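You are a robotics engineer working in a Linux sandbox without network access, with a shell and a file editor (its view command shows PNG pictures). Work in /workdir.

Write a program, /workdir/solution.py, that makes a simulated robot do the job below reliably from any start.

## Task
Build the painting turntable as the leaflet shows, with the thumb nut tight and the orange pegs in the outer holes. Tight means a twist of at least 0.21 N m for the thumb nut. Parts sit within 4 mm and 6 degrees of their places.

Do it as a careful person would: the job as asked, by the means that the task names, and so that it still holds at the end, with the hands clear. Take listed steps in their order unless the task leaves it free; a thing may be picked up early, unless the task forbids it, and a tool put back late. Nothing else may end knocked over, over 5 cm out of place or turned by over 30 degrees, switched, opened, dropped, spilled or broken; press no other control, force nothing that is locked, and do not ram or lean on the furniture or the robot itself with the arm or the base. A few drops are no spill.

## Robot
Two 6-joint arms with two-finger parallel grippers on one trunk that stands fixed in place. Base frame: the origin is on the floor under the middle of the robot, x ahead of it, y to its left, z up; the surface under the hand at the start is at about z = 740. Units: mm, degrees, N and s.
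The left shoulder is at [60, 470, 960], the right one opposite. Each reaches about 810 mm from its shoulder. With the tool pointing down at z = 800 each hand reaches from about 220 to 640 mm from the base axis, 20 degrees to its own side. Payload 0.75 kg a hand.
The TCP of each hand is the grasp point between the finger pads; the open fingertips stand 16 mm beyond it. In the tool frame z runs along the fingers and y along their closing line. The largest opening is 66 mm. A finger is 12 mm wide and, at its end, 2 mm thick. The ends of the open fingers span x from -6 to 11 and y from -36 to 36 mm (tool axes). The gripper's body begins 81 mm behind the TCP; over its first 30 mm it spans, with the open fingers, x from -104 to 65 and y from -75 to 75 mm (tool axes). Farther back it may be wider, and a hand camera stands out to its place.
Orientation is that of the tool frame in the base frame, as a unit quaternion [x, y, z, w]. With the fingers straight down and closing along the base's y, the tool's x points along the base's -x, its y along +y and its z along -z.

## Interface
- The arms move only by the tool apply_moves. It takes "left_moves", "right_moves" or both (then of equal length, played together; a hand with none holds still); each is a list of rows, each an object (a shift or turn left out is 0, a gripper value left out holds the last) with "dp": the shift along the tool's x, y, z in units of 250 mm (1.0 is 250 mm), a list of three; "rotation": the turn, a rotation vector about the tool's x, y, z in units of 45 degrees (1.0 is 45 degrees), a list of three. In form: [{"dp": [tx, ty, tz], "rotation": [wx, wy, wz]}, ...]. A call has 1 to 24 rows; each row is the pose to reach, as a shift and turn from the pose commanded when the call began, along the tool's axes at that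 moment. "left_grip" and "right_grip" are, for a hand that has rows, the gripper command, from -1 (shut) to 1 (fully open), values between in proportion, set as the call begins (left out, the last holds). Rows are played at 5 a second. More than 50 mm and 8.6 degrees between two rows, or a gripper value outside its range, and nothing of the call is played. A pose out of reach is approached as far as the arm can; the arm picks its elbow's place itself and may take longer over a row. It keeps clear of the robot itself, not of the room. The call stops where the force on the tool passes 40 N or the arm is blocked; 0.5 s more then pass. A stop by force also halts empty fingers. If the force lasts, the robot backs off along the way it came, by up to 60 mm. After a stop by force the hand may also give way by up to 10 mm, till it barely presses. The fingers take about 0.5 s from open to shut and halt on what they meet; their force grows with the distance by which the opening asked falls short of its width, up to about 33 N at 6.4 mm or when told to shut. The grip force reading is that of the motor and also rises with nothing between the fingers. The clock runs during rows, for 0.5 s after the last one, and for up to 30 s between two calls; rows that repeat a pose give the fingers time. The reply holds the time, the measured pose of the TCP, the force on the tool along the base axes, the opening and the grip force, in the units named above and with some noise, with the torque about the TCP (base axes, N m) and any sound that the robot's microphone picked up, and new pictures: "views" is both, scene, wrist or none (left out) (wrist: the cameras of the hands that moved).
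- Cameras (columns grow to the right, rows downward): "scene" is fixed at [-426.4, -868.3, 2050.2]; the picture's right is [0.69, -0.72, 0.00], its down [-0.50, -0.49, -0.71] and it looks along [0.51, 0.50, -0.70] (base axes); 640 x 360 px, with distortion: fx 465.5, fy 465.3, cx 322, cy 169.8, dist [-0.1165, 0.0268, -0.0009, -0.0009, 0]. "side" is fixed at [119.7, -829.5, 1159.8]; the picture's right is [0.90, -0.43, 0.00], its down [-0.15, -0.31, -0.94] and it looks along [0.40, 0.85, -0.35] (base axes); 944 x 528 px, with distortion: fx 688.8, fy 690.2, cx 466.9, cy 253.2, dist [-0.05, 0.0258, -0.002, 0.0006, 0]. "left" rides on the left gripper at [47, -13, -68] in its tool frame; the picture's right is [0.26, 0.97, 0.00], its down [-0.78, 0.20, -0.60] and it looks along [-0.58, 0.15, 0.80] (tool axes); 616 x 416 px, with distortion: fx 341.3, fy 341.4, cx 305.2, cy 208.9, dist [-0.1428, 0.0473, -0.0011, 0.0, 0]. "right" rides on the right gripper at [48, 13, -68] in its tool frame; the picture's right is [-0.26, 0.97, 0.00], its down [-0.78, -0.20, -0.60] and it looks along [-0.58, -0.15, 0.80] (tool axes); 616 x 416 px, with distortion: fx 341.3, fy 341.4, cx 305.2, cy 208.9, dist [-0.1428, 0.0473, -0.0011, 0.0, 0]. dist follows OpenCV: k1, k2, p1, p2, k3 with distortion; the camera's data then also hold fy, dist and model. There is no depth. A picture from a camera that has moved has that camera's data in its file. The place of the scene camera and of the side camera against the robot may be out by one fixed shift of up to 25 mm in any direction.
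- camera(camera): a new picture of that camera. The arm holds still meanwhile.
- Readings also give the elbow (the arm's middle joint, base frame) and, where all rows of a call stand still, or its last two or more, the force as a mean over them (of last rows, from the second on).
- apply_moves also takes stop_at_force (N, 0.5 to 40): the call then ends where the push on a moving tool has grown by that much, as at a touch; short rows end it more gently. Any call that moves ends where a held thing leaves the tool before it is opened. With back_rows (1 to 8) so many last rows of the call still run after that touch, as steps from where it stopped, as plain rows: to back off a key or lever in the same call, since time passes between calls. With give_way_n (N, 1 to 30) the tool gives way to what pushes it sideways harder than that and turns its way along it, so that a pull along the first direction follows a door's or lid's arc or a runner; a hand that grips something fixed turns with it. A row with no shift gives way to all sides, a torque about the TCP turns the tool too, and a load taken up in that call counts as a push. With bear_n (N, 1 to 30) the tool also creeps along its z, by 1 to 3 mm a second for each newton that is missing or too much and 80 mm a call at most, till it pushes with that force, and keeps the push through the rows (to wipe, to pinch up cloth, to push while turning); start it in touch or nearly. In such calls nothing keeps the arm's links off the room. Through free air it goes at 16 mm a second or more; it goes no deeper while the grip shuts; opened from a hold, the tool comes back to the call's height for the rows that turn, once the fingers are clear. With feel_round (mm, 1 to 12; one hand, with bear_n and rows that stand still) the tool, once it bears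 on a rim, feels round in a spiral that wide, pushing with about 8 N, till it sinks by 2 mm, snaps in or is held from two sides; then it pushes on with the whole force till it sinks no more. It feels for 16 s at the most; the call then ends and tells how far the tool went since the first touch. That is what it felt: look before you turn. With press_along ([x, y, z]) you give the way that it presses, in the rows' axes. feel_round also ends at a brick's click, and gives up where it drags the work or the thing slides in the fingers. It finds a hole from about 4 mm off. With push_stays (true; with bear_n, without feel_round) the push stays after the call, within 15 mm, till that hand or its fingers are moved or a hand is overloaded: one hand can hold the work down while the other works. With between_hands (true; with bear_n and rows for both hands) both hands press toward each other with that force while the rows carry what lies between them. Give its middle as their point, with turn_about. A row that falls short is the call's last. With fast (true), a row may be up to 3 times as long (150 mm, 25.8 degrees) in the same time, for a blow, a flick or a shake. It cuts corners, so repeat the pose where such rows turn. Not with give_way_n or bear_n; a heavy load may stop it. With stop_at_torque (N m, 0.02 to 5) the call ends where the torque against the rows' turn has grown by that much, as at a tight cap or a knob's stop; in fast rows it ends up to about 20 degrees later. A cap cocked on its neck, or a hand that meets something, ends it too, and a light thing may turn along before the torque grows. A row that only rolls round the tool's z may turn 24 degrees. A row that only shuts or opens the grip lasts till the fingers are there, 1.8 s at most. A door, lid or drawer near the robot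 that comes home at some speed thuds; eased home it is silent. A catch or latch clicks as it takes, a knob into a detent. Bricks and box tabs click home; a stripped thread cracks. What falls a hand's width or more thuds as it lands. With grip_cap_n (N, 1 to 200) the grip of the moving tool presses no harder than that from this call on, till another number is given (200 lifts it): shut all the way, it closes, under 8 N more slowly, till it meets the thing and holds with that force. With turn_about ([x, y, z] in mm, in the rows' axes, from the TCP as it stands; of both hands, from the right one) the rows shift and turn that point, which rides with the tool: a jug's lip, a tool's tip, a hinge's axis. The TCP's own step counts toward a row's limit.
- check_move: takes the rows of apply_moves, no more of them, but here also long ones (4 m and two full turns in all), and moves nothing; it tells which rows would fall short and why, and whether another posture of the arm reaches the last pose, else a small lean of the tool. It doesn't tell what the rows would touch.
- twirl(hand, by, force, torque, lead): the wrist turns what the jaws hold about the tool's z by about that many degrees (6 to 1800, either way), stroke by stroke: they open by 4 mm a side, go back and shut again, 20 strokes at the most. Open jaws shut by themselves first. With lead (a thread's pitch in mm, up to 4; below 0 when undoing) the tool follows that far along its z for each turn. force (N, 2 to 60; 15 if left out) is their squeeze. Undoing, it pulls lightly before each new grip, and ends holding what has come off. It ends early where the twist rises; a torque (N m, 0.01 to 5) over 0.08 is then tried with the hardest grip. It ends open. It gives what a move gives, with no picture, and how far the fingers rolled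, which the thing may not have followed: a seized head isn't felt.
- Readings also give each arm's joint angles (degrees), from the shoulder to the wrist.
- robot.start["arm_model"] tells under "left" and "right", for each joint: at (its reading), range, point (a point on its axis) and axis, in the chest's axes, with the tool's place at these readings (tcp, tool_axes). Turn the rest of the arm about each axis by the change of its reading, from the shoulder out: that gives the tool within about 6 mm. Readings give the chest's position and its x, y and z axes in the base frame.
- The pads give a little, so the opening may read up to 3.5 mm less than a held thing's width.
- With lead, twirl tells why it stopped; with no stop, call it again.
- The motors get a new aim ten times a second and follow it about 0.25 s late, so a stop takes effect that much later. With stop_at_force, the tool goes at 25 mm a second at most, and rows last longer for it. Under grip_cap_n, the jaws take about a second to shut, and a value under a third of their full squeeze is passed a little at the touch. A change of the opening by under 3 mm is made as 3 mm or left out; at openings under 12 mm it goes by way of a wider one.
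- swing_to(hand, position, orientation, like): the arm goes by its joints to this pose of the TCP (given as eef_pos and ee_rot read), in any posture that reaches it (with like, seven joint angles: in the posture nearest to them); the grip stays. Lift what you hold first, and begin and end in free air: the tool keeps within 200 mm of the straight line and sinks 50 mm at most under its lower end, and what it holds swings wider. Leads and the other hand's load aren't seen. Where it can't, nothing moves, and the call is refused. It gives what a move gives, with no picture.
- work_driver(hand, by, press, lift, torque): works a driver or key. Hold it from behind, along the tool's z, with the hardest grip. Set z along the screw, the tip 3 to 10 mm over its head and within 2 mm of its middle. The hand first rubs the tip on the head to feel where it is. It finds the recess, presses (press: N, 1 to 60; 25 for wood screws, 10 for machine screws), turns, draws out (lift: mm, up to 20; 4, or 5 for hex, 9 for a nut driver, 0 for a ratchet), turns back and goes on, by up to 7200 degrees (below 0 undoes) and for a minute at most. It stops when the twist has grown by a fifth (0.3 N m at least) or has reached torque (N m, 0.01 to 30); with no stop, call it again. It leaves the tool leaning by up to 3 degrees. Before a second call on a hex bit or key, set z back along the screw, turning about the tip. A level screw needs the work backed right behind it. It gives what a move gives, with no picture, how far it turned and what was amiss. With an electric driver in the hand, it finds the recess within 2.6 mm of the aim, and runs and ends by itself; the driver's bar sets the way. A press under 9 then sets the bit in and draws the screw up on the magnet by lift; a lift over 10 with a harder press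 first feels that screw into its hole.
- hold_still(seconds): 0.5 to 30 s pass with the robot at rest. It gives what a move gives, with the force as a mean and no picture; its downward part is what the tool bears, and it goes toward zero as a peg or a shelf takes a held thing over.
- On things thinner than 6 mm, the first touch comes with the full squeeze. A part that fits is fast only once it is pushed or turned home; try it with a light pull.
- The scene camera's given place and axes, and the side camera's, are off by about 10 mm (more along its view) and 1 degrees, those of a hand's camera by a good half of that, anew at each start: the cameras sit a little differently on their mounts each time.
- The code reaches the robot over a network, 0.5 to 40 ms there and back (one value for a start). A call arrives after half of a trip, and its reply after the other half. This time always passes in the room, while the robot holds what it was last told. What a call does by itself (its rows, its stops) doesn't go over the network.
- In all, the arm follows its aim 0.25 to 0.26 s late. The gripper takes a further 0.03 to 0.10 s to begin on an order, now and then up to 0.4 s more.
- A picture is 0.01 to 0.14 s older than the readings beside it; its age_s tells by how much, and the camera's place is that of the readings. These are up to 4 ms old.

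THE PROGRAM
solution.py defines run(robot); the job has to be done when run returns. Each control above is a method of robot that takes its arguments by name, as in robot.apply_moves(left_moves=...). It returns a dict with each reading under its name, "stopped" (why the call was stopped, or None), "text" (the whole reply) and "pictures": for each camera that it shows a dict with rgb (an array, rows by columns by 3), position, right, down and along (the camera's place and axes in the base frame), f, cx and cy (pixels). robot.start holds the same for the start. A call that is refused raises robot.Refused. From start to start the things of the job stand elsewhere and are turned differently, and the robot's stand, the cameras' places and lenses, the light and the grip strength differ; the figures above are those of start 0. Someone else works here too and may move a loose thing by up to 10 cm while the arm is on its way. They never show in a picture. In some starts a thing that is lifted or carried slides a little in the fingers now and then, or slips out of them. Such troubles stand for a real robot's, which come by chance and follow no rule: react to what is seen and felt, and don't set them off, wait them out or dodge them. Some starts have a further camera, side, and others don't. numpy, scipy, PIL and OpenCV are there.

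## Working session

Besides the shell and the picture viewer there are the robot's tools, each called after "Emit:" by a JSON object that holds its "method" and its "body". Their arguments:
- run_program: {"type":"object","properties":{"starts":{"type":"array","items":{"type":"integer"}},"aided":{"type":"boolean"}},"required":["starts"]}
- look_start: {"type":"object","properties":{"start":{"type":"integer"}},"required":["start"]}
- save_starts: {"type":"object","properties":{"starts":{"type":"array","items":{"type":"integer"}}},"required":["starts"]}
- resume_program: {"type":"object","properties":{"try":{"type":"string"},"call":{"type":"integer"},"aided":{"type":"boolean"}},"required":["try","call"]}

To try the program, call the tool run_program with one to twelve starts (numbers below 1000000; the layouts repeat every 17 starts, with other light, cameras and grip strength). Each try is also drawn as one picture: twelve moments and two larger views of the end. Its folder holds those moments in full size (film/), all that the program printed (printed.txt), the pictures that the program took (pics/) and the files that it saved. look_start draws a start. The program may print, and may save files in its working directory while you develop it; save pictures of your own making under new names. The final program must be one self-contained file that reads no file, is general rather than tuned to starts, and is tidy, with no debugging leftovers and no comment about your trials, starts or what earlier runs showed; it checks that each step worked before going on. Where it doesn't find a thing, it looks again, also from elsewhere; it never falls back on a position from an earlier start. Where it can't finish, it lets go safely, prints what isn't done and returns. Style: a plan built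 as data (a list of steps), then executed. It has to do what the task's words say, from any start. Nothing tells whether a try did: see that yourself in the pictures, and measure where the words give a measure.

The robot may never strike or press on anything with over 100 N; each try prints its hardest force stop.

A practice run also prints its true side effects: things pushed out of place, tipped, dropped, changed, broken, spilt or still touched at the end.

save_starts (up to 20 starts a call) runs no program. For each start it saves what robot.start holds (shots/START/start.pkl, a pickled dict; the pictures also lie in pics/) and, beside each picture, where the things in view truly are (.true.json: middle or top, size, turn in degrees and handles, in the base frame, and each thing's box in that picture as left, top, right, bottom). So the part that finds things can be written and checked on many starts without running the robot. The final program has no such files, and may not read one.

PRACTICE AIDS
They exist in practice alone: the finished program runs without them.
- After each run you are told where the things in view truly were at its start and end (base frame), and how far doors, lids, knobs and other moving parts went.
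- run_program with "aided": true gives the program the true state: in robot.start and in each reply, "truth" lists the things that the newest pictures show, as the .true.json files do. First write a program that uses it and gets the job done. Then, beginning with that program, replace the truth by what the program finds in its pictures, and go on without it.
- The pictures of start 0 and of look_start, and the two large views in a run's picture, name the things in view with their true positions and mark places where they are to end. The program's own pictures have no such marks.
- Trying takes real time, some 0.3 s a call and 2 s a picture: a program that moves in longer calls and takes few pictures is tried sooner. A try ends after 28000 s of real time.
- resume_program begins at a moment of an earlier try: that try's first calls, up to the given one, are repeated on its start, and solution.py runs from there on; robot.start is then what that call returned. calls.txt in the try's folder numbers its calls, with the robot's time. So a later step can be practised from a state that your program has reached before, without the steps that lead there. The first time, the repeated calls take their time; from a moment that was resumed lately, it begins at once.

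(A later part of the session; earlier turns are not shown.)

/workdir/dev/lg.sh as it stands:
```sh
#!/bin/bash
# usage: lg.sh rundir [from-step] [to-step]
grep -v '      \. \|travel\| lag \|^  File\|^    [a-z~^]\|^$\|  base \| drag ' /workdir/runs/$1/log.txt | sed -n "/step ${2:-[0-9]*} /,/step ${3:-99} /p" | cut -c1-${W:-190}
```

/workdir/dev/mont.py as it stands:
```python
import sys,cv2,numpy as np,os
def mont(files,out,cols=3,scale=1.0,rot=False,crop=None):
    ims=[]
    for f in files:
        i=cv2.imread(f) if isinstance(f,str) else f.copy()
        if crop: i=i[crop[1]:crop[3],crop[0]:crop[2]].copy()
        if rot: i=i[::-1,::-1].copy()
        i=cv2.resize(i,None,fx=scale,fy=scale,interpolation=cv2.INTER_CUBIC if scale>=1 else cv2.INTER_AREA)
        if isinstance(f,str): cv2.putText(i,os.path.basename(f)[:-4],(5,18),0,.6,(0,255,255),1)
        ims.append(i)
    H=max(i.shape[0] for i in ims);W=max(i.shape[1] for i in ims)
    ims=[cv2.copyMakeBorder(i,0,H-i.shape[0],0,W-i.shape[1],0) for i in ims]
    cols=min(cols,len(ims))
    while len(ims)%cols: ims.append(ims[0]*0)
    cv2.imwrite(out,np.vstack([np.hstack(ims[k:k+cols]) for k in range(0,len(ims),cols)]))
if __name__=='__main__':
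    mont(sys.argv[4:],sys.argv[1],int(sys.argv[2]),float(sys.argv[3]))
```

View /workdir/tmp/m.png

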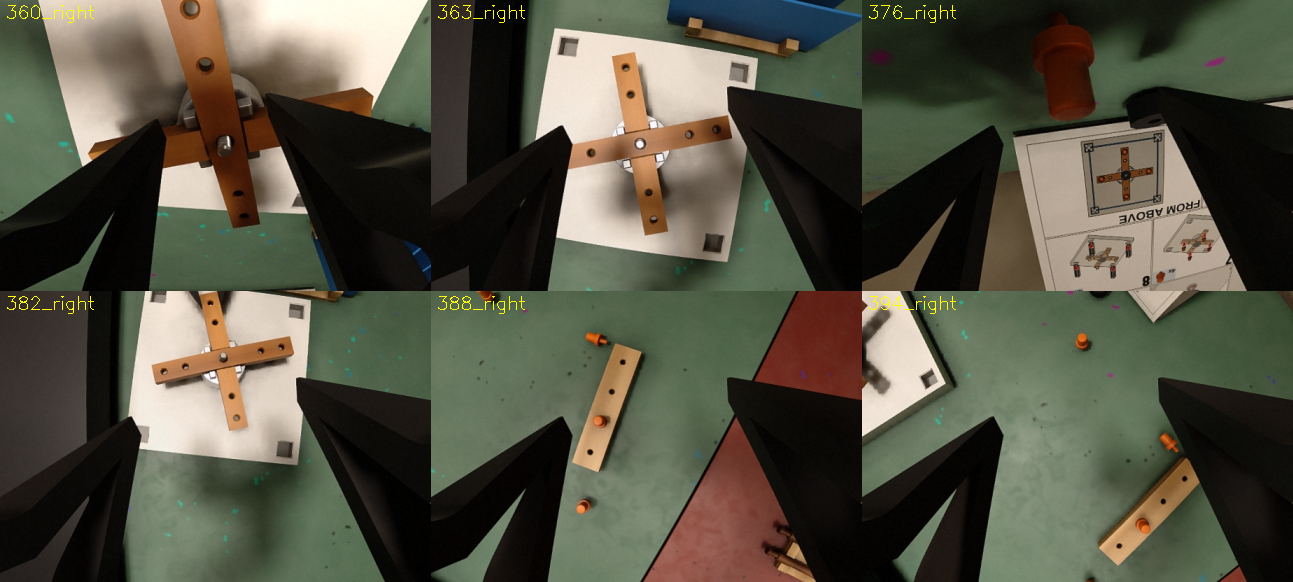

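```bash
cd /workdir && for s in 126 118 112 106; do echo "#### $s"; W=210 dev/lg.sh 066_start$s | grep -B7 -A6 "TROUBLE" | grep -v "^sol.Trouble"; done | cut -c1-200
```

```text
#### 126
 231   work [(323.7 40.3 768.6 y-2.2 l0.0) m0.86 s0.74 t1.00] was (323.9 40.3 768.5 y-2.3 l0.0)
 231   grasp hub (393.7 -228.5 740.0 y67.0 l0.0) tool (395.7 -225.9 765.8 y-128.0 l180.0) cost 4.79 opening 66
 234   see hub [(394.5 -227.6 738.8 y66.6 l0.0) m0.83 s1.00 t0.80] moved [ 0.8  0.8 -1.2]
 237   see hub [(394.6 -227.5 739.0 y66.2 l0.0) m0.82 s1.00 t0.75] moved [0.1 0.1 0.2]
 240   shut 56.80 33.00 error [ 0.19 -1.41 -0.38 -0.13  0.16  0.05]
 244   load hub [(390.2 -226.9 777.0 y66.1 l0.6) m0.76 s0.85 t0.57] change [-0.22 -0.03 -1.43 -0.07  0.05 -0.11] or 0.75 [-0.1 -0.  -1.6 -0.1  0.2  0. ] width 56.80
 245 !! stopped in row 7 (right hand): the held thing left the tool; the commanded pose is now the measured one
 245 TROUBLE fit the hub the right arm was stopped Traceback (most recent call last):
 266   find hub [(396.1 -194.9 740.0 y36.1 l0.0) m0.75 s0.81 t0.85]
 269   work [(324.0 40.1 768.6 y-2.1 l0.0) m0.94 s0.73 t1.00] was (323.7 40.3 768.5 y-2.2 l0.0)
 269   grasp hub (396.1 -194.9 740.0 y36.1 l0.0) tool (398.7 -193.0 765.8 y-143.9 l180.0) cost 4.78 opening 66
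 272   see hub [(397.0 -194.8 738.5 y35.6 l0.0) m0.81 s1.00 t0.89] moved [ 0.9  0.2 -1.5]
 275   see hub [(397.0 -194.6 738.7 y38.2 l0.0) m0.79 s1.00 t0.84] moved [-0.   0.1  0.2]
--
 775 === step 16 fit peg 3 wall 2242 cpu 273
 779   work [(324.3 40.2 768.5 y-2.3 l0.0) m0.88 s0.72 t1.00] was (324.1 40.8 768.5 y-2.3 l0.0)
 779   cross [(324.4 39.6 776.9 y102.3 l0.3) m0.84 s0.93 t1.00] spin 0.06
 779   grasp peg (722.5 -230.3 740.0 y19.8 l0.0) tool (717.8 -232.0 778.1 y-160.2 l144.0) cost 11.80 opening 35
 782   see peg [(724.6 -229.7 740.4 y19.8 l0.0) m0.75 s1.00 t0.86] moved [2.  0.6 0.4]
 785   see peg [(726.4 -229.4 738.3 y19.8 l0.0) m0.78 s1.00 t0.93] moved [ 1.8  0.3 -2.2]
 788   shut 16.70 32.80 error [-2.96 -1.03 -1.9  -0.13 -0.5  -0.24]
 792 TROUBLE fit peg 3 the peg was not where it had been Traceback (most recent call last):
           ~~~~~~~~~^^^^^^^^^^^^^^^^^^^
 813   find peg [(721.8 -228.3 740.0 y19.9 l0.0) m0.85 s1.00 t0.78]
 816   work [(324.3 40.1 768.6 y-2.2 l0.0) m0.91 s0.72 t1.00] was (324.3 40.2 768.5 y-2.3 l0.0)
 816   cross [(324.4 39.6 776.7 y102.4 l0.3) m0.86 s0.92 t1.00] spin -0.00
 816   grasp peg (721.8 -228.3 740.0 y19.9 l0.0) tool (717.0 -230.1 778.1 y-160.1 l144.0) cost 11.74 opening 35
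#### 118
 205   work [(329.1 47.6 767.7 y-3.3 l0.0) m0.89 s0.74 t1.00] was (329.1 47.1 767.6 y-3.3 l0.0)
 205   grasp hub (526.1 -249.0 740.0 y59.4 l0.0) tool (526.3 -248.6 767.2 y-120.6 l168.0) cost 5.01 opening 66
 208   see hub [(526.8 -248.0 737.8 y60.1 l0.0) m0.78 s1.00 t0.88] moved [ 0.7  1.  -2.2]
 211   see hub [(526.7 -248.1 738.1 y60.0 l0.0) m0.79 s1.00 t0.75] moved [-0.  -0.1  0.3]
 214   shut 57.40 32.80 error [ 0.13 -0.62 -0.9   0.1  -0.2   0.03]
 218   load hub [(524.1 -247.4 774.3 y59.8 l0.7) m0.72 s0.85 t0.51] change [-0.34 -0.17 -0.78  0.18 -0.07  0.27] or 0.74 [-0.4 -0.2 -0.9 -0.1  0.7  0.4] width 57.40
 219 !! stopped in row 7 (right hand): the held thing left the tool; the commanded pose is now the measured one
 219 TROUBLE fit the hub the right arm was stopped Traceback (most recent call last):
 240   find hub [(525.4 -213.3 740.0 y58.8 l0.0) m0.88 s1.00 t1.00]
 243   work [(329.0 47.0 767.4 y-3.3 l0.0) m0.87 s0.73 t1.00] was (329.1 47.6 767.6 y-3.3 l0.0)
 243   grasp hub (525.4 -213.3 740.0 y58.8 l0.0) tool (525.8 -213.1 767.2 y-151.2 l168.0) cost 4.81 opening 66
 246   see hub [(526.3 -213.2 738.3 y60.6 l0.0) m0.74 s0.99 t0.65] moved [ 0.9  0.1 -1.7]
 249   see hub [(526.3 -213.0 738.7 y60.2 l0.0) m0.73 s1.00 t0.64] moved [-0.   0.2  0.4]
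--
 411   work [(329.1 47.6 767.5 y-3.4 l0.0) m0.88 s0.74 t1.00] was (329.2 47.1 767.6 y-3.3 l0.0)
 411   cross [(329.5 48.7 776.1 y103.7 l0.0) m0.85 s1.00 t1.00] spin 0.06
 411   grasp cross arm (570.2 -329.2 752.0 y0.6 l180.0) tool (539.4 -329.5 758.3 y-179.4 l180.0) cost 10.54 opening 44
 414   see cross arm [(566.5 -331.5 751.9 y-2.3 l180.0) m0.79 s0.91 t0.68] moved [-3.8 -2.3 -0.1]
 417   see cross arm [(566.6 -331.4 751.7 y-2.4 l180.0) m0.79 s0.94 t0.64] moved [ 0.1  0.1 -0.2]
 420   shut 20.70 33.00 error [-0.14  0.23  0.   -0.    0.01  0.07]
 423 !! stopped in row 1 (right hand): the held thing left the tool; the commanded pose is now the measured one
 423 TROUBLE fit the upper cross arm the right arm was stopped Traceback (most recent call last):
 445   notch -0.04
 445   find cross arm [(563.3 -330.8 752.0 y-2.4 l180.0) m0.82 s1.00 t0.99]
 448   work [(329.1 47.3 767.6 y-3.3 l0.0) m0.90 s0.73 t1.00] was (329.1 47.6 767.6 y-3.4 l0.0)
 448   cross [(329.3 48.6 776.3 y103.7 l0.0) m0.82 s1.00 t1.00] spin -0.03
 448   grasp cross arm (563.3 -330.8 752.0 y-2.4 l180.0) tool (532.5 -329.5 758.3 y177.6 l180.0) cost 10.52 opening 44
 451   see cross arm [(553.6 -340.2 751.9 y-7.2 l180.0) m0.08 s0.89 t0.00] moved [-9.7 -9.4 -0.1]
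 451 TROUBLE fit the upper cross arm the cross arm was not where it had been Traceback (most recent call last):
           ~~~~~~~~~^^^^^^^^^^^^^^^^^^^
 471   notch -0.05
 471   find cross arm [(553.2 -261.6 752.0 y-0.1 l180.0) m0.92 s1.00 t0.99]
 474   work [(329.4 47.2 767.8 y-3.4 l0.0) m0.86 s0.73 t1.00] was (329.1 47.3 767.6 y-3.3 l0.0)
 474   cross [(329.6 48.4 776.4 y103.7 l0.1) m0.82 s1.00 t1.00] spin 0.00
#### 112
 204 === step 6 fit the hub wall 705 cpu 106
 207   work [(330.8 48.5 767.9 y-8.6 l0.0) m0.88 s0.73 t1.00] was (330.9 48.1 768.0 y-8.6 l0.0)
 207   grasp hub (779.3 -294.5 740.0 y46.4 l0.0) tool (771.1 -296.9 792.1 y-163.6 l127.0) cost 15.18 opening 30
 210   see hub [(780.0 -294.2 739.9 y47.6 l0.0) m0.71 s0.47 t0.01] moved [ 0.7  0.3 -0.1]
 213   see hub [(780.2 -294.2 740.1 y45.4 l0.0) m0.62 s0.84 t0.02] moved [ 0.3 -0.   0.2]
 216   shut 6.80 30.90 error [-0.19 -0.37  0.22  0.07  0.05  0.03]
 218 !! stopped in row 3 (right hand): the held thing left the tool; the commanded pose is now the measured one
 218 TROUBLE fit the hub the right arm was stopped Traceback (most recent call last):
 241   find hub [(775.7 -294.6 740.0 y47.8 l0.0) m0.78 s1.00 t0.89]
 244   work [(331.3 48.5 767.9 y-8.5 l0.0) m0.93 s0.75 t1.00] was (330.8 48.5 768.0 y-8.6 l0.0)
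 244   grasp hub (775.7 -294.6 740.0 y47.8 l0.0) tool (767.7 -297.1 766.1 y-162.2 l127.0) cost 25.76 opening 66
 247   see hub [(777.9 -293.8 740.2 y46.3 l0.0) m0.71 s0.75 t0.05] moved [2.1 0.7 0.2]
 250   see hub [(777.6 -294.0 740.3 y46.0 l0.0) m0.61 s0.89 t0.05] moved [-0.3 -0.2  0. ]
#### 106
 262   cross [(330.8 31.8 775.2 y103.8 l0.1) m0.71 s1.00 t1.00] spin -0.17
 262 fitted hub [(330.5 31.7 774.8 y103.9 l0.8) m0.72 s1.00 t0.59] off [ 0.7  1.1 -1.7  0.7  0.2  0.1]
 262 === step 7 fit the lower cross arm wall 1021 cpu 151
 266   work [(331.6 31.4 767.7 y-4.1 l0.0) m0.85 s0.82 t1.00] was (331.7 31.3 767.5 y-4.1 l0.0)
 266   cross [(331.6 32.5 775.2 y103.9 l0.0) m0.83 s1.00 t1.00] spin 0.08
 266   grasp cross arm (484.1 -215.0 740.0 y1.7 l0.0) tool (453.3 -215.9 758.3 y-178.3 l180.0) cost 10.24 opening 44
 269   see cross arm [(494.6 -210.0 739.9 y2.3 l0.0) m0.03 s0.99 t0.00] moved [10.5  4.9 -0.1]
 269 TROUBLE fit the lower cross arm the cross arm was not where it had been Traceback (most recent call last):
           ~~~~~~~~~^^^^^^^^^^^^^^^^^^^
 289   notch 0.46
 289   find cross arm [(464.7 -155.8 740.0 y177.1 l0.0) m0.91 s1.00 t1.00]
 292   work [(331.5 31.7 767.4 y-4.2 l0.0) m0.87 s0.80 t1.00] was (331.6 31.4 767.5 y-4.1 l0.0)
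 292   cross [(331.5 32.8 775.6 y103.8 l0.0) m0.71 s1.00 t1.00] spin -0.02
--
 980   lowered to -0.70 aim -7.18 (0.3 -0.7 -0.7 y-0.0 l0.2) [-0.33 -0.27 14.32]
 986 fitted post [(439.7 122.0 749.8 y-4.2 l0.5) m0.85 s0.86 t0.55] off [ 1.4 -1.6 -1.7 -0.5 -0.1 -0.1]
 986 === step 22 fit post 4 wall 3049 cpu 399
 991   work [(332.0 31.1 766.9 y-4.2 l0.0) m0.95 s0.82 t1.00] was (331.6 31.1 767.5 y-4.1 l0.0)
 991   cross [(331.6 30.8 775.5 y86.5 l0.3) m0.76 s0.85 t1.00] spin 0.09
 991   grasp post (704.0 332.0 740.0 y21.2 l0.0) tool (699.3 330.1 828.6 y-158.8 l144.0) cost 8.05 opening 42
 994   see post [(698.4 329.4 739.6 y25.1 l0.0) m0.36 s0.63 t0.56] moved [-5.6 -2.5 -0.4]
 994 TROUBLE fit post 4 the post was not where it had been Traceback (most recent call last):
           ~~~~~~~~~^^^^^^^^^^^^^^^^^^^
1010   find post [(704.2 332.1 740.0 y20.7 l0.0) m0.89 s1.00 t0.87]
1013   work [(331.8 31.1 767.2 y-4.2 l0.0) m0.96 s0.76 t1.00] was (332.0 31.1 767.5 y-4.2 l0.0)
1013   cross [(331.4 30.9 775.7 y86.5 l0.3) m0.75 s0.81 t1.00] spin 0.02
1013   grasp post (704.2 332.1 740.0 y20.7 l0.0) tool (699.5 330.3 828.6 y-159.3 l144.0) cost 8.03 opening 42
```

```bash
cd /workdir && python3 dev/sum.py '066_*' | cut -c1-220 | head -70; grep -h "!!" runs/066_*/log.txt | cut -c1-160 | sed 's/^ *[0-9]* *//' | sort | uniq -c | sort -rn | head -20
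```

```text
## 066_start105
   8 fit the upper cross arm @276 g e-4 e-9 L0.0
   10 start the thumb nut @334 g g N0.29
   11 tighten the thumb nut 12  622   stroke 25 0.04 [0.16 0.26 0.3  0.39] 30.20 [-0.   0.3  0.3]
   22 fit post 4 @956 g g e-8 L0.8
## 066_start106
   7 fit the lower cross arm @262 g TROUBLE(the cross arm was not where it had been ) g e-8 L-0.2
   10 start the thumb nut @374 g g N0.12
   11 tighten the thumb nut 12  654   stroke 25 0.06 [0.16 0.22 0.28 0.37] 30.40 [ 0.5 -0.7 -0.6]
   14 fit peg 1 @668 g Tl-1.50/25.00 e-8 L-4.2 P-2
   15 fit peg 2 @709 Tl-3.70/25.00 g e-7 L-2.5 P-1
   22 fit post 4 @986 g TROUBLE(st 4 the post was not where it had been ) g e-9 L-0.1
## 066_start107
   2 clear the way of the base @68 g g
   7 fit the lower cross arm @289 g e-2 e-1 e-7 L0.6
   10 start the thumb nut @389 g g N0.10
   11 tighten the thumb nut 12  690   stroke 25 0.01 [0.16 0.24 0.27 0.35] 30.60 [-2.  -0.6 -6. ]
   20 fit post 2 @931 g e-4 e-8 L0.0
## 066_start108
   10 start the thumb nut @323 g g N1.76
   11 tighten the thumb nut 12  618   stroke 25 0.04 [0.16 0.19 0.3  0.39] 30.30 [-1.2  0.1 -0.8]
   19 fit post 1 @822 g e-2 e-8 L-0.2
## 066_start109
   10 start the thumb nut @346 g g N-0.00
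   11 tighten the thumb nut 12  629   stroke 25 0.08 [0.12 0.22 0.3  0.33] 30.40 [ 0.7 -0.3 -0.1]
   22 fit post 4 @959 g g e-8 L-0.4
## 066_start111
   8 fit the upper cross arm @297 g e-2 e-2 e-10 L-0.2
   10 start the thumb nut @360 g g N6.13 N0.39
   11 tighten the thumb nut 12  656   stroke 20 -0.04 [0.18 0.26 0.34] 29.90 [ 0.3 -0.1  0. ]
## 066_start112
   6 fit the hub @204 g !! stopped in row 3 (right hand): the held thing left the tool; the comm TROUBLE(E fit the hub the right arm was stopped ) g e-3 e-3 e-3 e-1 e-8 L-0.1
   10 start the thumb nut @400 g g N0.81
   11 tighten the thumb nut 3 stroke 115 0.01 [0.12 0.16 0.13 0.15 0.3  0.24 0.27 0.24 0.25 0.23 0.25 0.25 0.22 0.23 0.22 0.24 0.23 0.24 0.23 0.24 0.27 0.3 ] 29.60 [-0.9  1.3 -7.3]
## 066_start115
   10 start the thumb nut @327 g TROUBLE(the thumb nut was not where it had been ) TROUBLE(t there is no way to take the thumb nut ) TROUBLE(t there is no way to take the thumb nut ) TROUBLE(t there is no way to take the
## 066_start116
   10 start the thumb nut @352 g g N10.03 N9.36 N1.04
   11 tighten the thumb nut 12  671   stroke 25 -0.00 [0.15 0.2  0.24 0.34] 30.70 [-1.7  0.  -3.3]
   22 fit post 4 @1005 g g e-8 L-0.2
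   24 fit panel 2 @1118 g e-2 e-8 L-0.0
## 066_start117
   10 start the thumb nut @329 g g N1.02
   11 tighten the thumb nut 12  623   stroke 152 0.04 [0.04 0.07 0.05 0.04 0.06 0.05 0.19 0.26 0.36] 30.80 [ 0.3  0.2 -2.5]
   22 fit post 4 @956 g g e-8 L-0.6
## 066_start118
   6 fit the hub @202 g !! stopped in row 7 (right hand): the held thing left the tool; the comm TROUBLE(E fit the hub the right arm was stopped ) g e-8 L-0.9
   7 fit the lower cross arm @274 RAKE RAKE RAKE g e-9 L-0.1
   8 fit the upper cross arm @408 g !! stopped in row 1 (right hand): the held thing left the tool; the comm TROUBLE(per cross arm the right arm was stopped ) g TROUBLE(the cross arm was not where it had been ) g e-7 L0.
   10 start the thumb nut @516 g g N3.24
   11 tighten the thumb nut 12  816   stroke 25 -0.01 [0.17 0.19 0.29 0.34] 30.60 [-1.9 -0.5 -6.9]
## 066_start126
   6 fit the hub @227 g !! stopped in row 7 (right hand): the held thing left the tool; the comm TROUBLE(E fit the hub the right arm was stopped ) g e-7 L-0.8
   10 start the thumb nut @386 g g N0.42
   11 tighten the thumb nut 12  679   stroke 123 0.03 [0.02 0.03 0.06 0.06 0.12 0.12 0.21 0.23 0.26 0.37] 30.60 [ 0.5  0.1 -2. ]
   16 fit peg 3 @775 g TROUBLE(peg 3 the peg was not where it had been ) g e-8 L-2.8 P-2
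   22 fit post 4 @1048 g g e-9 L-0.4
      2 !! stopped in row 7 (right hand): the held thing left the tool; the commanded pose is now the measured one
      1 !! stopped in row 3 (right hand): the held thing left the tool; the commanded pose is now the measured one
      1 !! stopped in row 1 (right hand): the held thing left the tool; the commanded pose is now the measured one
```

```bash
cd /workdir && W=260 dev/lg.sh 066_start112 9 14; grep "fitted thumb nut" runs/066_*/log.txt | cut -c1-170
```

```text
 389 === step 9 hold the cross wall 1462 cpu 240
 392   work [(331.2 48.8 768.0 y-8.4 l0.0) m0.88 s0.72 t1.00] was (331.0 48.6 768.0 y-8.5 l0.0)
 392   cross [(331.4 49.7 776.2 y103.6 l0.3) m0.84 s0.94 t1.00] spin 0.13
 400   holds 21.10 [ -38.15   26.64  137.82 -136.56   47.39  -13.93]
 400 === step 10 start the thumb nut wall 1476 cpu 243
 400   grasp thumb nut (586.3 -136.0 740.0 y32.7 l0.0) tool (581.3 -136.2 759.2 y2.7 l156.0) cost 6.33 opening 53
 403   see thumb nut [(585.9 -136.6 740.1 y34.7 l0.0) m0.90 s1.00 t0.97] moved [-0.4 -0.6  0.1]
 407   see thumb nut [(586.0 -136.6 740.2 y34.5 l0.0) m0.76 s1.00 t0.93] moved [ 0.  -0.   0.1]
 410   shut 30.10 31.30 error [ 2.88 -0.71 -1.32  0.13  0.67 -0.27]
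 414   load thumb nut [(586.8 -135.8 776.5 y34.2 l1.3) m0.86 s0.75 t0.87] change [ 0.39  0.08 -0.99 -0.03  1.11 -0.04] or 0.86 [ 0.4  0.1 -1.   0.   1.4 -0. ] width 30.10
 424   see thumb nut [(369.8 -200.4 740.2 y-119.8 l0.0) m1.00 s1.00 t0.26] moved [-0.2 -0.4  0.2]
 424   grasp thumb nut (369.8 -200.4 740.2 y-119.8 l0.0) tool (369.8 -200.4 760.0 y-149.8 l180.0) cost 11.70 opening 53
 427   see thumb nut [(370.3 -200.2 740.2 y-120.0 l0.0) m0.96 s1.00 t0.80] moved [ 0.5  0.2 -0. ]
 430   see thumb nut [(370.4 -200.3 740.2 y-119.9 l0.0) m0.85 s1.00 t0.81] moved [ 0.1 -0.1  0. ]
 433   shut 29.90 31.10 error [-0.01 -0.42  0.61  0.07 -0.    0.18]
 437   load thumb nut [(368.8 -199.9 779.2 y-120.0 l0.2) m0.66 s0.67 t0.90] change [-0.33  0.05 -0.49  0.15 -0.45 -0.02] or 0.65 [-0.4  0.  -0.4  0.1 -0.6 -0. ] width 29.90
 437   wide [(368.5 -200.0 779.4 y-120.0 l1.5) m0.61 s0.67 t0.90] [-0.3  0.  -0.8  0.1  1.2 -0. ] 
 440   host right base [(330.9 48.6 768.0 y-8.5 l0.0) m0.98 s0.17 t1.00] change [-0.31 -0.17  0.04 -0.   -0.01 -0.05]
 440   cross [(331.9 48.5 777.0 y103.2 l0.2) m0.85 s0.63 t1.00] spin -0.38
 440   host right hub [(331.9 48.5 777.0 y103.2 l0.1) m0.85 s0.63 t1.00] change [ 0.82 -0.25  0.07 -0.03  0.13 -0.05]
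 440   load thumb nut [(329.2 48.2 836.6 y43.6 l0.7) m0.74 s0.68 t0.98] change [-0.07  0.    0.   -0.02  0.13  0.06] or 0.73 [-0.   0.  -0.   0.   0.3  0.1] width 29.90
 444   nut rests [-1.17  0.42  7.4 ]
 446   nut pulled 0.81 [-4.3 -9.9 -7.1]
 451 === step 11 tighten the thumb nut wall 1665 cpu 271
 469   stroke 180 0.04 [0.03 0.05 0.04 0.02 0.06 0.04 0.07 0.04 0.04 0.06 0.06] 29.90 [-0.3 -0.3 -1.3]
 509   stroke 180 0.01 [0.03 0.06 0.12 0.09 0.12 0.08 0.1  0.11 0.12 0.15 0.08 0.14 0.16 0.18 0.12 0.16 0.19 0.2  0.2  0.16 0.23 0.18 0.19 0.2  0.2  0.17 0.2  0.23 0.19] 28.70 [-1.1 -0.7 -7.7]
 542   stroke 115 0.01 [0.12 0.16 0.13 0.15 0.3  0.24 0.27 0.24 0.25 0.23 0.25 0.25 0.22 0.23 0.22 0.24 0.23 0.24 0.23 0.24 0.27 0.3 ] 29.60 [-0.9  1.3 -7.3]
 546 === step 12 let go of the cross wall 1816 cpu 274
 551 === step 13 measure the cross wall 1828 cpu 275
 555   work [(331.3 45.9 768.2 y-8.5 l0.0) m0.85 s0.71 t1.00] was (331.2 48.8 768.0 y-8.4 l0.0)
 555   cross [(331.3 45.4 776.9 y103.2 l0.2) m0.75 s0.94 t1.00] spin 0.12
 556   host right cross arm [(331.1 45.8 802.8 y103.3 l0.0) m0.89 s0.76 t1.00] change [-0.2  -0.14 -0.17 -0.    0.    0.09]
 556   host right cross arm [(331.4 45.8 814.7 y-167.5 l180.0) m0.96 s0.63 t1.00] change [ 0.08 -0.09 -0.22 -0.    0.02 -0.78]
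 556 === step 14 fit peg 1 wall 1841 cpu 279
runs/066_start105/log.txt:1237 fitted thumb nut [(332.2 6.7 815.4 y88.1 l0.1) m0.77 s1.00 t0.01] off [ 0.1  0.3  0.2 -0.1  0.1 -0.4]
runs/066_start106/log.txt:1278 fitted thumb nut [(331.7 32.1 815.0 y86.8 l0.3) m0.83 s1.00 t0.00] off [0.9 0.5 0.5 0.3 0.  0.2]
runs/066_start107/log.txt:1296 fitted thumb nut [(324.1 49.9 815.3 y87.8 l0.0) m0.80 s1.00 t0.12] off [ 0.   0.   0.1 -0.   0.  -0.4]
runs/066_start108/log.txt:1227 fitted thumb nut [(330.7 40.4 814.3 y88.9 l0.2) m0.78 s1.00 t0.20] off [-0.2  0.7 -0.2  0.2 -0.1  0.1]
runs/066_start109/log.txt:1241 fitted thumb nut [(330.6 37.6 816.0 y87.0 l0.1) m0.85 s1.00 t0.03] off [-0.1  0.   0.5  0.  -0.  -0.3]
runs/066_start111/log.txt:1255 fitted thumb nut [(332.4 26.9 815.7 y89.0 l0.3) m0.86 s1.00 t0.00] off [-0.7  0.4  0.9  0.3  0.2 -0.7]
runs/066_start112/log.txt:1133 fitted thumb nut [(331.5 46.0 816.3 y83.4 l0.1) m0.73 s1.00 t0.14] off [ 0.1  0.2  1.3 -0.1  0.   0.3]
runs/066_start116/log.txt:1296 fitted thumb nut [(326.6 51.2 814.7 y77.0 l0.2) m0.84 s1.00 t0.00] off [ 0.3 -0.7  0.4 -0.1  0.1 -0.6]
runs/066_start117/log.txt:1245 fitted thumb nut [(333.2 46.7 814.8 y83.3 l0.1) m0.82 s1.00 t0.02] off [ 0.2 -0.  -0.2  0.   0.1  0.1]
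runs/066_start118/log.txt:1400 fitted thumb nut [(329.8 46.5 814.8 y87.1 l0.1) m0.71 s1.00 t0.00] off [-0.1 -0.2  0.2  0.1 -0.  -0.3]
runs/066_start126/log.txt:1337 fitted thumb nut [(324.3 40.3 815.8 y89.1 l0.1) m0.83 s1.00 t0.00] off [ 0.2  0.2  0.3 -0.   0.1  0.1]
```

View /workdir/runs/066_start112/film.png

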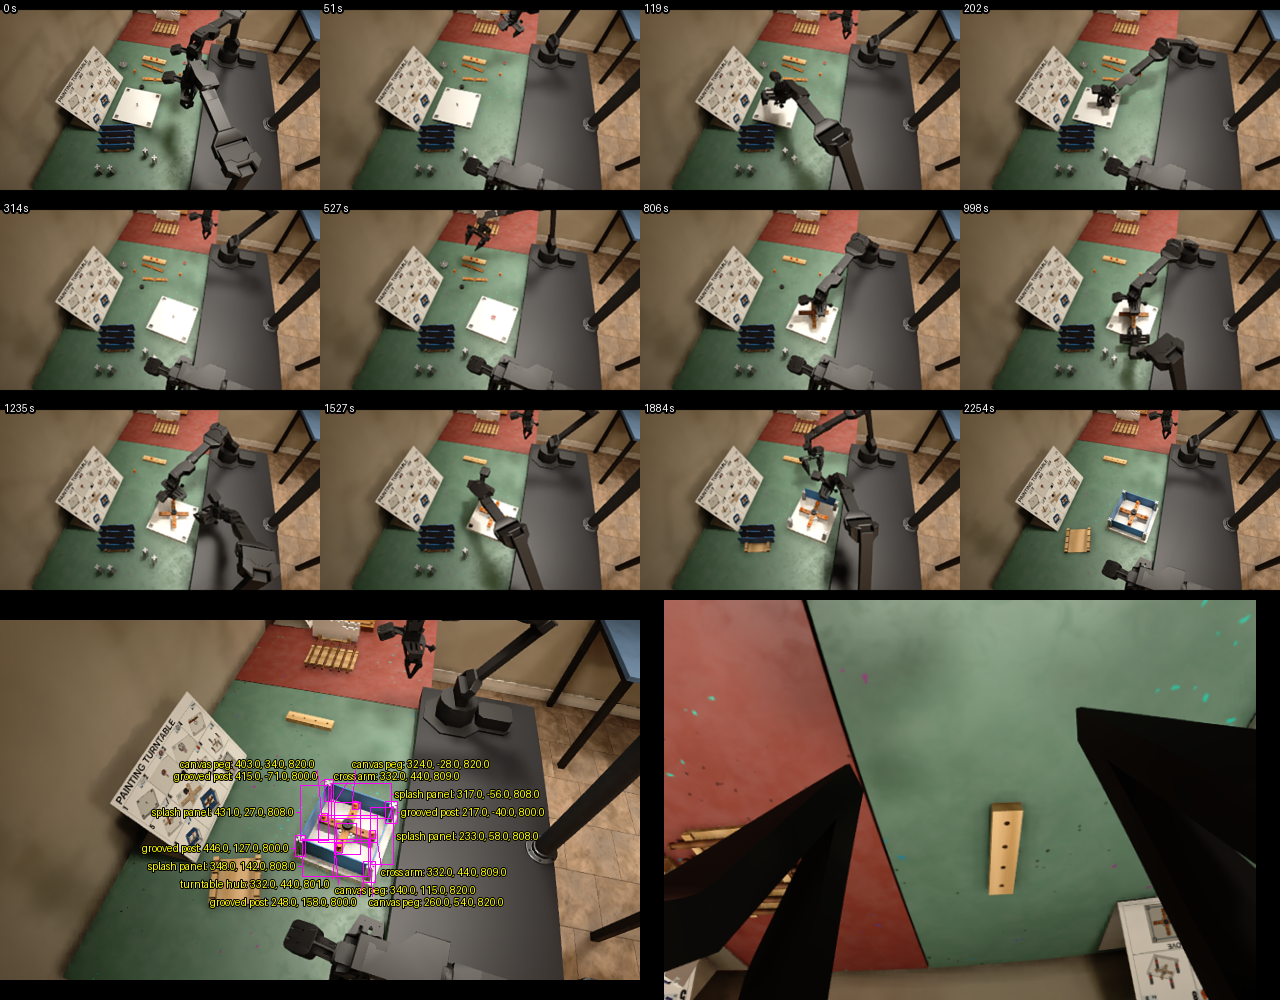

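```bash
cd /workdir && sed -n '/step 11 /,/step 12 /p' runs/066_start112/log.txt | cut -c1-230 | head -60; grep -n "def trace" -A8 dev/hooks.py; for s in 107 118 116; do echo "## $s"; grep " stroke " runs/066_start$s/log.txt | sed 's/\[.*\] \([0-9.]* \[\)/\1/' | cut -c1-100; done
```

```text
 451 === step 11 tighten the thumb nut wall 1665 cpu 271
 452   travel right 1 2.10 11.90
 453   lag right [ 1.  -3.4  3.7]
 454       . r z838.8 e [ 1.7 -1.1  3. ] r [0.2 0.  0.2] dq [-0.23 -0.41  0.24  0.09  0.04 -0.44] tr [ 0.4  0.8  0.9  0.3 -1.7  0.6] F [1. 3. 2.]  
 460       . roll 22 0.05 29.90 -98.95 [4.5 9.2 6.5] [317.9, 137.8, 810.0] [0.0, -0.1, -0.5]
 461       . roll 22 0.04 29.90 -76.78 [3.8 8.4 3.8] [317.8, 137.7, 810.0] [-0.3, 0.3, -0.2]
 462       . roll 22 0.02 29.90 -54.58 [-1.8 -5.  -0.2] [317.6, 137.7, 809.6] [-0.3, -0.1, 0.5]
 463       . roll 22 0.06 29.90 -32.86 [-3.3 -6.4  0.9] [317.5, 137.7, 809.6] [-1.3, 0.0, 1.2]
 464       . roll 22 0.04 29.90 -10.74 [-2.6 -4.7 -0.4] [317.5, 137.6, 809.7] [0.8, 0.6, 0.3]
 465       . roll 22 0.07 29.90 11.11 [1.9 1.9 0.2] [317.5, 137.6, 809.7] [-0.5, 0.2, 1.0]
 466       . roll 5 0.04 29.90 16.12 [3.6 8.1 6.4] [317.5, 137.7, 809.6] [-0.6, -0.9, 0.1]
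 467       . roll 5 0.04 29.90 21.21 [4.1 6.8 4. ] [317.5, 137.7, 809.6] [-0.5, -0.1, -0.1]
 468       . roll 22 0.06 29.90 43.25 [-0.8 -0.7  1. ] [317.5, 137.8, 809.5] [-1.5, 0.0, -0.1]
 469       . roll 6 0.06 29.90 49.23 [-1.6 -2.2 -0.3] [317.4, 137.7, 809.5] [-1.0, 0.7, -0.2]
 469   stroke 180 0.04 [0.03 0.05 0.04 0.02 0.06 0.04 0.07 0.04 0.04 0.06 0.06] 29.90 [-0.3 -0.3 -1.3]
 472       . r z845.4 e [0.8 2.8 9. ] r [ 0.5 -0.2  0. ] dq [ 0.04  0.17 -2.06  0.07  1.38  0.  ] tr [ 0.3 -1.   2.6  0.2 -2.8  0.4] F [ 1.  1. -1.] hold 
 473       . r z859.4 e [0.6 2.  5.3] r [0.2 0.  0.1] dq [-0.01  0.62 -2.22  0.13  1.41 -0.07] tr [ 0.3 -1.4  2.7  0.2 -2.9  0.4] F [-1. -5. -2.]  
 474   travel right 1 2.10 11.90
 475   lag right [ 2.4 -0.5 11.6]
 476       . r z838.8 e [ 1.2 -0.6 -0.5] r [-0.  -0.2 -0.1] dq [-0.05 -0.15  0.4  -0.23 -0.35  0.12] tr [ 0.2  0.7 -0.2  0.3  0.3 -0. ] F [1. 2. 2.]  
 482       . roll 22 0.06 28.70 -98.43 [-2.4 -5.3 -0.1] [317.9, 137.3, 810.0] [-0.6, -1.0, 1.1]
 483       . roll 22 0.12 28.70 -76.96 [3.3 5.2 0.4] [317.7, 137.2, 810.0] [-0.2, 0.4, 0.5]
 484       . roll 5 0.09 28.70 -71.77 [4.5 8.6 5.2] [317.8, 137.3, 809.9] [-0.6, -1.0, -0.3]
 485       . roll 5 0.12 28.70 -67.01 [-3.3 -6.4 -0.2] [317.9, 136.9, 810.3] [-0.1, -0.2, 0.9]
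 486       . roll 5 0.08 28.70 -61.61 [1.4 2.9 0.3] [317.9, 137.0, 810.3] [0.5, -1.3, 2.0]
 487       . roll 5 0.10 28.70 -56.87 [2.8 3.9 0. ] [317.9, 136.9, 810.3] [0.4, 0.1, 0.7]
 488       . roll 5 0.11 28.70 -51.85 [5.4 9.1 5.8] [318.0, 137.0, 810.2] [0.6, 0.4, 0.4]
 489       . roll 5 0.12 28.70 -47.07 [-2.8 -6.9  1.1] [317.9, 136.9, 810.3] [0.1, -0.4, 1.7]
 490       . roll 5 0.15 28.70 -42.14 [5.6 9.1 5.6] [318.0, 137.0, 810.3] [0.4, -0.5, 1.6]
 491       . roll 5 0.08 28.70 -36.72 [4.3 6.9 5.7] [318.0, 136.9, 810.3] [-0.5, -0.3, 0.4]
 492       . roll 5 0.14 28.70 -32.00 [ 0.  -1.6  0.2] [318.0, 136.9, 810.4] [0.3, 0.2, 1.1]
 493       . roll 5 0.16 28.70 -27.18 [6.3 8.9 6.6] [318.0, 136.9, 810.3] [-0.1, -0.4, -0.3]
 494       . roll 5 0.18 28.70 -22.62 [-0.2 -0.6  1.3] [318.0, 136.9, 810.4] [0.3, 0.7, 1.1]
 495       . roll 5 0.12 28.70 -16.68 [-0.3 -1.1  1. ] [318.0, 136.9, 810.4] [0.0, -0.3, -0.1]
 496       . roll 5 0.16 28.70 -12.20 [ 0.2 -1.9 -0.5] [318.0, 136.9, 810.4] [-0.2, 0.0, 1.7]
 497       . roll 5 0.19 28.70 -7.42 [ 0.3 -1.3  0.3] [318.1, 136.9, 810.4] [-0.2, 0.3, 1.6]
 498       . roll 5 0.20 28.70 -2.47 [-0.1 -0.9  0.3] [318.1, 136.9, 810.4] [-1.4, 0.3, 1.4]
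 499       . roll 5 0.20 28.70 2.61 [-1.1 -1.8 -0.1] [318.0, 136.8, 810.5] [0.6, -1.2, 1.5]
 500       . roll 5 0.16 28.70 7.75 [ 4.6 10.2  6.2] [318.2, 136.9, 810.4] [0.0, -0.8, -0.2]
 501       . roll 5 0.23 28.70 12.45 [5.5 9.8 5.5] [318.2, 136.9, 810.4] [-0.2, -0.5, 0.4]
 502       . roll 5 0.18 28.70 17.61 [-3.8 -7.3 -0.4] [318.2, 136.8, 810.5] [0.4, -0.7, 0.5]
 503       . roll 5 0.19 28.70 22.76 [5.1 9.7 6.1] [318.3, 137.0, 810.4] [-0.1, -0.1, 0.1]
 504       . roll 5 0.20 28.70 27.63 [-1.4 -1.6  0. ] [318.3, 136.9, 810.4] [-0.1, 0.9, 0.2]
 505       . roll 5 0.20 28.70 32.58 [0.1 1.1 0.4] [318.3, 136.9, 810.4] [-0.6, -0.5, 1.3]
 506       . roll 5 0.17 28.70 37.73 [-0.8 -2.1  0. ] [318.3, 137.0, 810.4] [-0.7, -0.6, 1.0]
 507       . roll 5 0.20 28.70 42.73 [-1.2 -2.7 -0.2] [318.3, 137.0, 810.3] [0.1, -0.3, 0.1]
 508       . roll 5 0.23 28.70 47.44 [-0.1  0.7  0.2] [318.3, 137.0, 810.3] [0.5, 0.1, 1.4]
 509       . roll 1 0.19 28.70 48.64 [ 0.1 -0.9  0.6] [318.3, 137.0, 810.3] [-0.4, -1.0, -0.9]
 509   stroke 180 0.01 [0.03 0.06 0.12 0.09 0.12 0.08 0.1  0.11 0.12 0.15 0.08 0.14 0.16 0.18 0.12 0.16 0.19 0.2  0.2  0.16 0.23 0.18 0.19 0.2  0.2  0.17 0.2  0.23 0.19] 28.70 [-1.1 -0.7 -7.7]
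 512       . r z839.6 e [0.3 0.4 3.4] r [-0.1  0.1  0. ] dq [-0.02  0.38 -1.38  0.03  1.17 -0.05] tr [ 0.2 -1.2  0.9  0.1 -0.9  0.1] F [-3. -6. -1.] hold 
 513       . r z853.6 e [-0.4  0.3  0.3] r [-0.4  0.2  0. ] dq [ 0.05  0.75 -1.52 -0.    1.18 -0.  ] tr [ 0.1 -1.6  1.1  0.2 -0.9  0. ] F [-2. -3. -1.]  
 514   travel right 1 1.30 6.20
 515   lag right [ 0.2  1.1 -0.7]
 516       . r z838.8 e [1.2 0.9 1.2] r [ 0.1 -0.1 -0. ] dq [-0.04  0.34 -0.9  -0.07  0.44 -0.02] tr [ 0.2  0.   1.4  0.2 -0.7  0.1] F [1. 2. 2.]  
 522       . roll 5 0.16 29.60 -116.10 [ -5.4 -10.1   0.2] [318.1, 136.8, 810.3] [-0.1, -1.2, 0.5]
 523       . roll 5 0.13 29.60 -111.08 [ -6.  -10.7   0.6] [318.1, 136.8, 810.4] [-0.2, -1.7, 0.9]
 524       . roll 5 0.15 29.60 -106.23 [ -5.6 -10.1   0.2] [318.1, 136.7, 810.4] [1.1, -0.2, 0.7]
 525       . roll 5 0.30 29.60 -102.20 [-3.4 -6.9 -0.6] [318.3, 136.9, 810.4] [0.5, -0.7, 0.0]
 526       . roll 5 0.24 29.60 -96.86 [2.1 2.5 0.3] [318.3, 137.3, 810.0] [0.0, -3.4, 0.1]
 527       . roll 5 0.27 29.60 -92.07 [2.6 5.4 1. ] [318.3, 137.3, 810.0] [0.7, -2.5, 0.7]
11:def trace(arm,pose,learn,force):
12-    e=arm.miss(pose); r=pose[:3,:3]@step_of(inv(pose)@arm.pose)[3:]
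13-    note('      .',arm.side[0],'z%.1f'%at(pose)[2],'e',e.round(1),'r',r.round(1),'dq',(arm.joints-arm.goal).round(2),'tr',(arm.command-arm.joints).round(1),'F',arm.force.round(0),'' if learn else 'hold',np.array(force).round(0) if np.any(force) else '')
14-def snap(name,p,items,others=None):
15-    if not LOG[0]: return
16-    im=cv2.resize((255*(p.rgb[...,::-1]/255.)**.7).astype('u1'),None,fx=2,fy=2,interpolation=cv2.INTER_CUBIC)
17-    for (shape,pose),col in zip(items,[(0,0,255),(255,255,0),(255,0,255)]*5):
18-        si=Sight(p,shape,pose,NO_SOLIDS if others is None else others)
19-        for u in p.project(put(pose,si.edges[:,:3])):
## 107
 463   stroke 180 0.01 28.60 [ 1.1 -0.4 -7. ]
 485   stroke 180 0.00 30.00 [ 0.1 -0.8 -1.4]
 505   stroke 180 -0.01 30.00 [-1.  -0.9 -5.6]
 525   stroke 180 0.01 30.10 [-0.3 -1.  -2.6]
 548   stroke 180 -0.00 30.20 [-0.7 -0.6 -1.5]
 568   stroke 180 0.00 30.20 [ 0.  -1.2 -5.1]
 588   stroke 180 0.01 30.20 [-0.5 -0.9 -1.3]
 608   stroke 180 0.01 30.40 [ 0.3 -0.9 -4.5]
 628   stroke 180 0.01 30.50 [ 0.2 -1.1 -1.9]
 655   stroke 180 -0.01 30.50 [ 0.3 -1.  -2.3]
 675   stroke 180 0.01 30.40 [-0.7 -0.6 -1.3]
 690   stroke 25 0.01 30.60 [-2.  -0.6 -6. ]
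## 118
 584   stroke 180 0.00 30.00 [ 0.6  0.5 -2.7]
 604   stroke 180 0.01 30.00 [-1.1  0.4 -2.7]
 626   stroke 180 -0.01 30.00 [-0.4 -0.  -1.3]
 646   stroke 180 0.01 30.00 [-0.7 -0.  -0.6]
 666   stroke 180 0.00 30.00 [-0.4  0.4 -3.1]
 686   stroke 180 0.01 30.00 [ 0.4  0.4 -1.6]
 706   stroke 180 -0.01 30.20 [ 0.3  0.2 -3.7]
 726   stroke 180 -0.01 30.20 [-0.8  0.1 -3.4]
 748   stroke 180 0.00 30.20 [-0.7  0.3 -5.2]
 768   stroke 180 0.01 30.20 [-0.6 -0.1 -1. ]
 801   stroke 180 -0.01 30.60 [ 0.9 -0.1 -3.9]
 816   stroke 25 -0.01 30.60 [-1.9 -0.5 -6.9]
## 116
 455   stroke 180 0.00 30.00 [-0.7  0.4 -5.8]
 475   stroke 180 0.02 30.00 [-0. -0. -2.]
 495   stroke 180 0.01 30.20 [-0.7  0.5 -3.1]
 515   stroke 180 0.01 30.20 [-0.1  0.1 -1.1]
 535   stroke 180 0.01 30.20 [-0.1  0.2 -1. ]
 555   stroke 180 -0.02 30.50 [-0.3  0.2 -2.7]
 575   stroke 180 0.00 30.50 [ 0.1  0.1 -4.1]
 595   stroke 180 0.00 30.70 [-1.   0.4 -6.6]
 616   stroke 180 -0.01 30.70 [-0.5  0.1 -4.4]
 636   stroke 180 -0.00 30.70 [-0.1 -0.  -3.1]
 656   stroke 180 0.00 30.70 [-0.2 -0.2 -1.4]
 671   stroke 25 -0.00 30.70 [-1.7  0.  -3.3]
```

```bash
cd /workdir && ls runs/066_start112/snaps | grep -i "peg" | grep jpg | head -30 | tr '\n' ' '; echo; ls runs/066_start117/snaps | grep -i "peg.in" | grep jpg | tr '\n' ' '
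```

```text
0562_see_peg.jpg 0565_see_peg.jpg 0572_load_peg.jpg 0580_load_peg.jpg 0586_load_peg.jpg 0590_load_peg.jpg 0592_peg_in.jpg 0597_fitted_peg.jpg 0605_see_peg.jpg 0608_see_peg.jpg 0615_load_peg.jpg 0621_load_peg.jpg 0626_load_peg.jpg 0630_load_peg.jpg 0632_peg_in.jpg 0637_fitted_peg.jpg 0644_see_peg.jpg 0647_see_peg.jpg 0654_load_peg.jpg 0661_load_peg.jpg 0667_load_peg.jpg 0671_load_peg.jpg 0673_peg_in.jpg 0678_fitted_peg.jpg 0686_see_peg.jpg 0692_see_peg.jpg 0699_load_peg.jpg 0705_load_peg.jpg 0711_load_peg.jpg 0715_load_peg.jpg 
0675_peg_in.jpg 0715_peg_in.jpg 0759_peg_in.jpg 0801_peg_in.jpg 
```

```bash
cd /workdir && python3 dev/mont.py tmp/m.png 2 0.55 runs/066_start112/snaps/{0592,0632}_peg_in.jpg runs/066_start117/snaps/{0675,0715}_peg_in.jpg; sed -n '/step 11 /,/step 12 /p' runs/066_start107/log.txt | grep -v "\. roll" | cut -c1-200 | head -40
```

```text
 441 === step 11 tighten the thumb nut wall 1545 cpu 233
 442   travel right 1 2.10 11.90
 443   lag right [-1.5  1.2 -1.8]
 444       . r z839.0 e [ 0.3 -0.3  2.6] r [ 0.2 -0.2 -0.3] dq [ 0.   -0.58  0.65 -0.13 -0.33  0.29] tr [ 0.1  0.   2.   0.2 -1.4 -0.4] F [1. 0. 1.]  
 463   stroke 180 0.01 [0.04 0.04 0.05 0.02 0.08 0.08 0.08 0.07 0.08 0.09 0.04 0.06 0.06 0.05 0.04] 28.60 [ 1.1 -0.4 -7. ]
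 466       . r z839.6 e [-0.9 -0.2 -3. ] r [-0.2  0.1 -0.1] dq [ 0.07  0.29  0.01 -0.02 -0.04  0.16] tr [-0.  -1.9  1.8  0.2 -1.3 -0.4] F [ 1.  3. -3.] hold 
 467       . r z853.6 e [-1.6 -1.3 -6.1] r [-0.6  0.2 -0. ] dq [ 0.12  0.34  0.5  -0.09 -0.23  0.16] tr [-0.1 -2.   1.3  0.2 -1.1 -0.4] F [ 1.  3. -2.]  
 468   travel right 1 0.50 3.30
 469   lag right [-0.3  2.5  3.6]
 470       . r z839.0 e [-1.3  0.5  1.5] r [ 0.2 -0.1  0.2] dq [ 0.15 -0.44  0.58 -0.04 -0.34 -0.05] tr [-0.1  0.1  1.6  0.2 -1.1 -0.3] F [-1. -2.  1.]  
 485   stroke 180 0.00 [0.03 0.04 0.07 0.06 0.04 0.03 0.05 0.04 0.03 0.04 0.04] 30.00 [ 0.1 -0.8 -1.4]
 488       . r z846.4 e [0.2 0.5 1.3] r [-0.   0.1  0. ] dq [-0.04  0.31 -0.85  0.1   0.6  -0.09] tr [-0.  -1.8  2.2  0.1 -1.7 -0.2] F [ 4.  8. -1.] hold 
 489       . r z860.4 e [-0.4  0.1 -3.3] r [-0.1  0.2 -0. ] dq [-0.01  0.41 -0.17  0.14 -0.02  0.01] tr [-0.  -2.   1.6  0.  -1.1 -0.3] F [ 1.  2. -2.]  
 490   travel right 1 1.70 9.00
 491   lag right [-1.2  1.7  1.1]
 492       . r z839.0 e [1.3 0.3 3.1] r [ 0.3 -0.1  0.1] dq [-0.11 -0.21 -0.17  0.04  0.09 -0.19] tr [ 0.1 -0.   2.1  0.1 -1.4 -0.1] F [-0.  0.  2.]  
 505   stroke 180 -0.01 [0.04 0.04 0.04 0.04 0.04 0.01 0.01 0.07 0.05] 30.00 [-1.  -0.9 -5.6]
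 508       . r z841.1 e [-0.  -0.  -2.8] r [-0.2 -0.   0. ] dq [ 0.04  0.43 -0.3  -0.11  0.07  0.02] tr [-0.  -2.   1.8  0.2 -1.2 -0.2] F [ 2.  2. -4.] hold 
 509       . r z855.1 e [-0.4 -0.9 -4.6] r [-0.3  0.1 -0. ] dq [ 0.02  0.29  0.31 -0.07 -0.25  0.06] tr [-0.  -1.8  1.2  0.2 -0.9 -0.3] F [ 1.  2. -3.]  
 510   travel right 1 0.60 4.00
 511   lag right [-1.1  2.   1.5]
 512       . r z839.0 e [ 0.3 -0.3  2.8] r [ 0.2 -0.2  0.1] dq [ 0.   -0.59  0.63 -0.13 -0.31 -0.05] tr [-0.   0.3  1.3  0.3 -1.  -0.2] F [0. 2. 2.]  
 525   stroke 180 0.01 [0.04 0.03 0.   0.   0.04 0.04 0.04 0.02 0.01] 30.10 [-0.3 -1.  -2.6]
 528       . r z844.9 e [0.3 0.9 0.2] r [0.1 0.  0. ] dq [-0.01  0.24 -0.51  0.06  0.17 -0.05] tr [ 0.  -1.6  1.6  0.2 -1.1 -0.1] F [ 4.  8. -1.] hold 
 529       . r z858.9 e [-0.3 -0.4 -3.8] r [-0.2  0.2  0.1] dq [-0.02  0.39 -0.03  0.09 -0.04 -0.11] tr [ 0.  -1.7  1.1  0.1 -0.9 -0.1] F [-0.  0. -4.]  
 530   travel right 1 1.60 8.20
 531   lag right [-0.5  1.5  4.1]
 532       . r z839.0 e [0.9 0.3 3.6] r [ 0.  -0.1  0.1] dq [-0.03 -0.03 -0.63 -0.1   0.55 -0.11] tr [ 0.  -0.   2.3  0.3 -1.6 -0. ] F [1. 0. 1.]  
 548   stroke 180 -0.00 [0.08 0.07 0.04 0.05 0.07 0.06 0.06 0.06 0.05 0.05 0.04 0.04] 30.20 [-0.7 -0.6 -1.5]
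 551       . r z845.3 e [ 0.1  0.4 -1.2] r [-0.1  0.1  0. ] dq [-0.    0.49 -0.73  0.04  0.4  -0.04] tr [ 0.  -1.9  2.2  0.2 -1.6 -0.1] F [ 4.  8. -1.] hold 
 552       . r z859.3 e [-0.9 -0.6 -5.5] r [-0.4  0.2  0.1] dq [ 0.05  0.41  0.25  0.03 -0.25 -0.04] tr [-0.  -1.9  1.2  0.2 -0.9 -0.1] F [ 0.  1. -3.]  
 553   travel right 1 1.40 6.40
 554   lag right [-1.   1.6  1.8]
 555       . r z839.0 e [0.  0.  2.9] r [ 0.3 -0.2 -0.2] dq [ 0.02 -0.67  0.77 -0.06 -0.45  0.19] tr [-0.   0.5  1.1  0.3 -0.8 -0.3] F [0. 0. 2.]  
 568   stroke 180 0.00 [0.01 0.03 0.05 0.05 0.03 0.02 0.04 0.02 0.03] 30.20 [ 0.  -1.2 -5.1]
 571       . r z842.2 e [-0.8  1.   0. ] r [ 0.1  0.2 -0.1] dq [ 0.02  0.27 -0.53  0.26  0.28  0.08] tr [-0.  -1.5  1.5  0.  -1.1 -0.3] F [ 4.  9. -1.] hold 
 572       . r z856.2 e [-1.4 -0.2 -5.4] r [-0.3  0.4 -0. ] dq [ 0.01  0.5   0.07  0.28 -0.14  0.03] tr [-0.  -1.7  0.9 -0.  -0.7 -0.2] F [ 1.  2. -3.]  
 573   travel right 1 0.90 4.00
 574   lag right [-0.7  2.6  4.7]
 575       . r z839.0 e [-0.  -0.6  1.5] r [-0.1 -0.   0.1] dq [ 0.   -0.2   0.11 -0.08  0.15 -0.06] tr [-0.   0.2  1.4  0.3 -1.2 -0.1] F [1. 2. 2.]  
```

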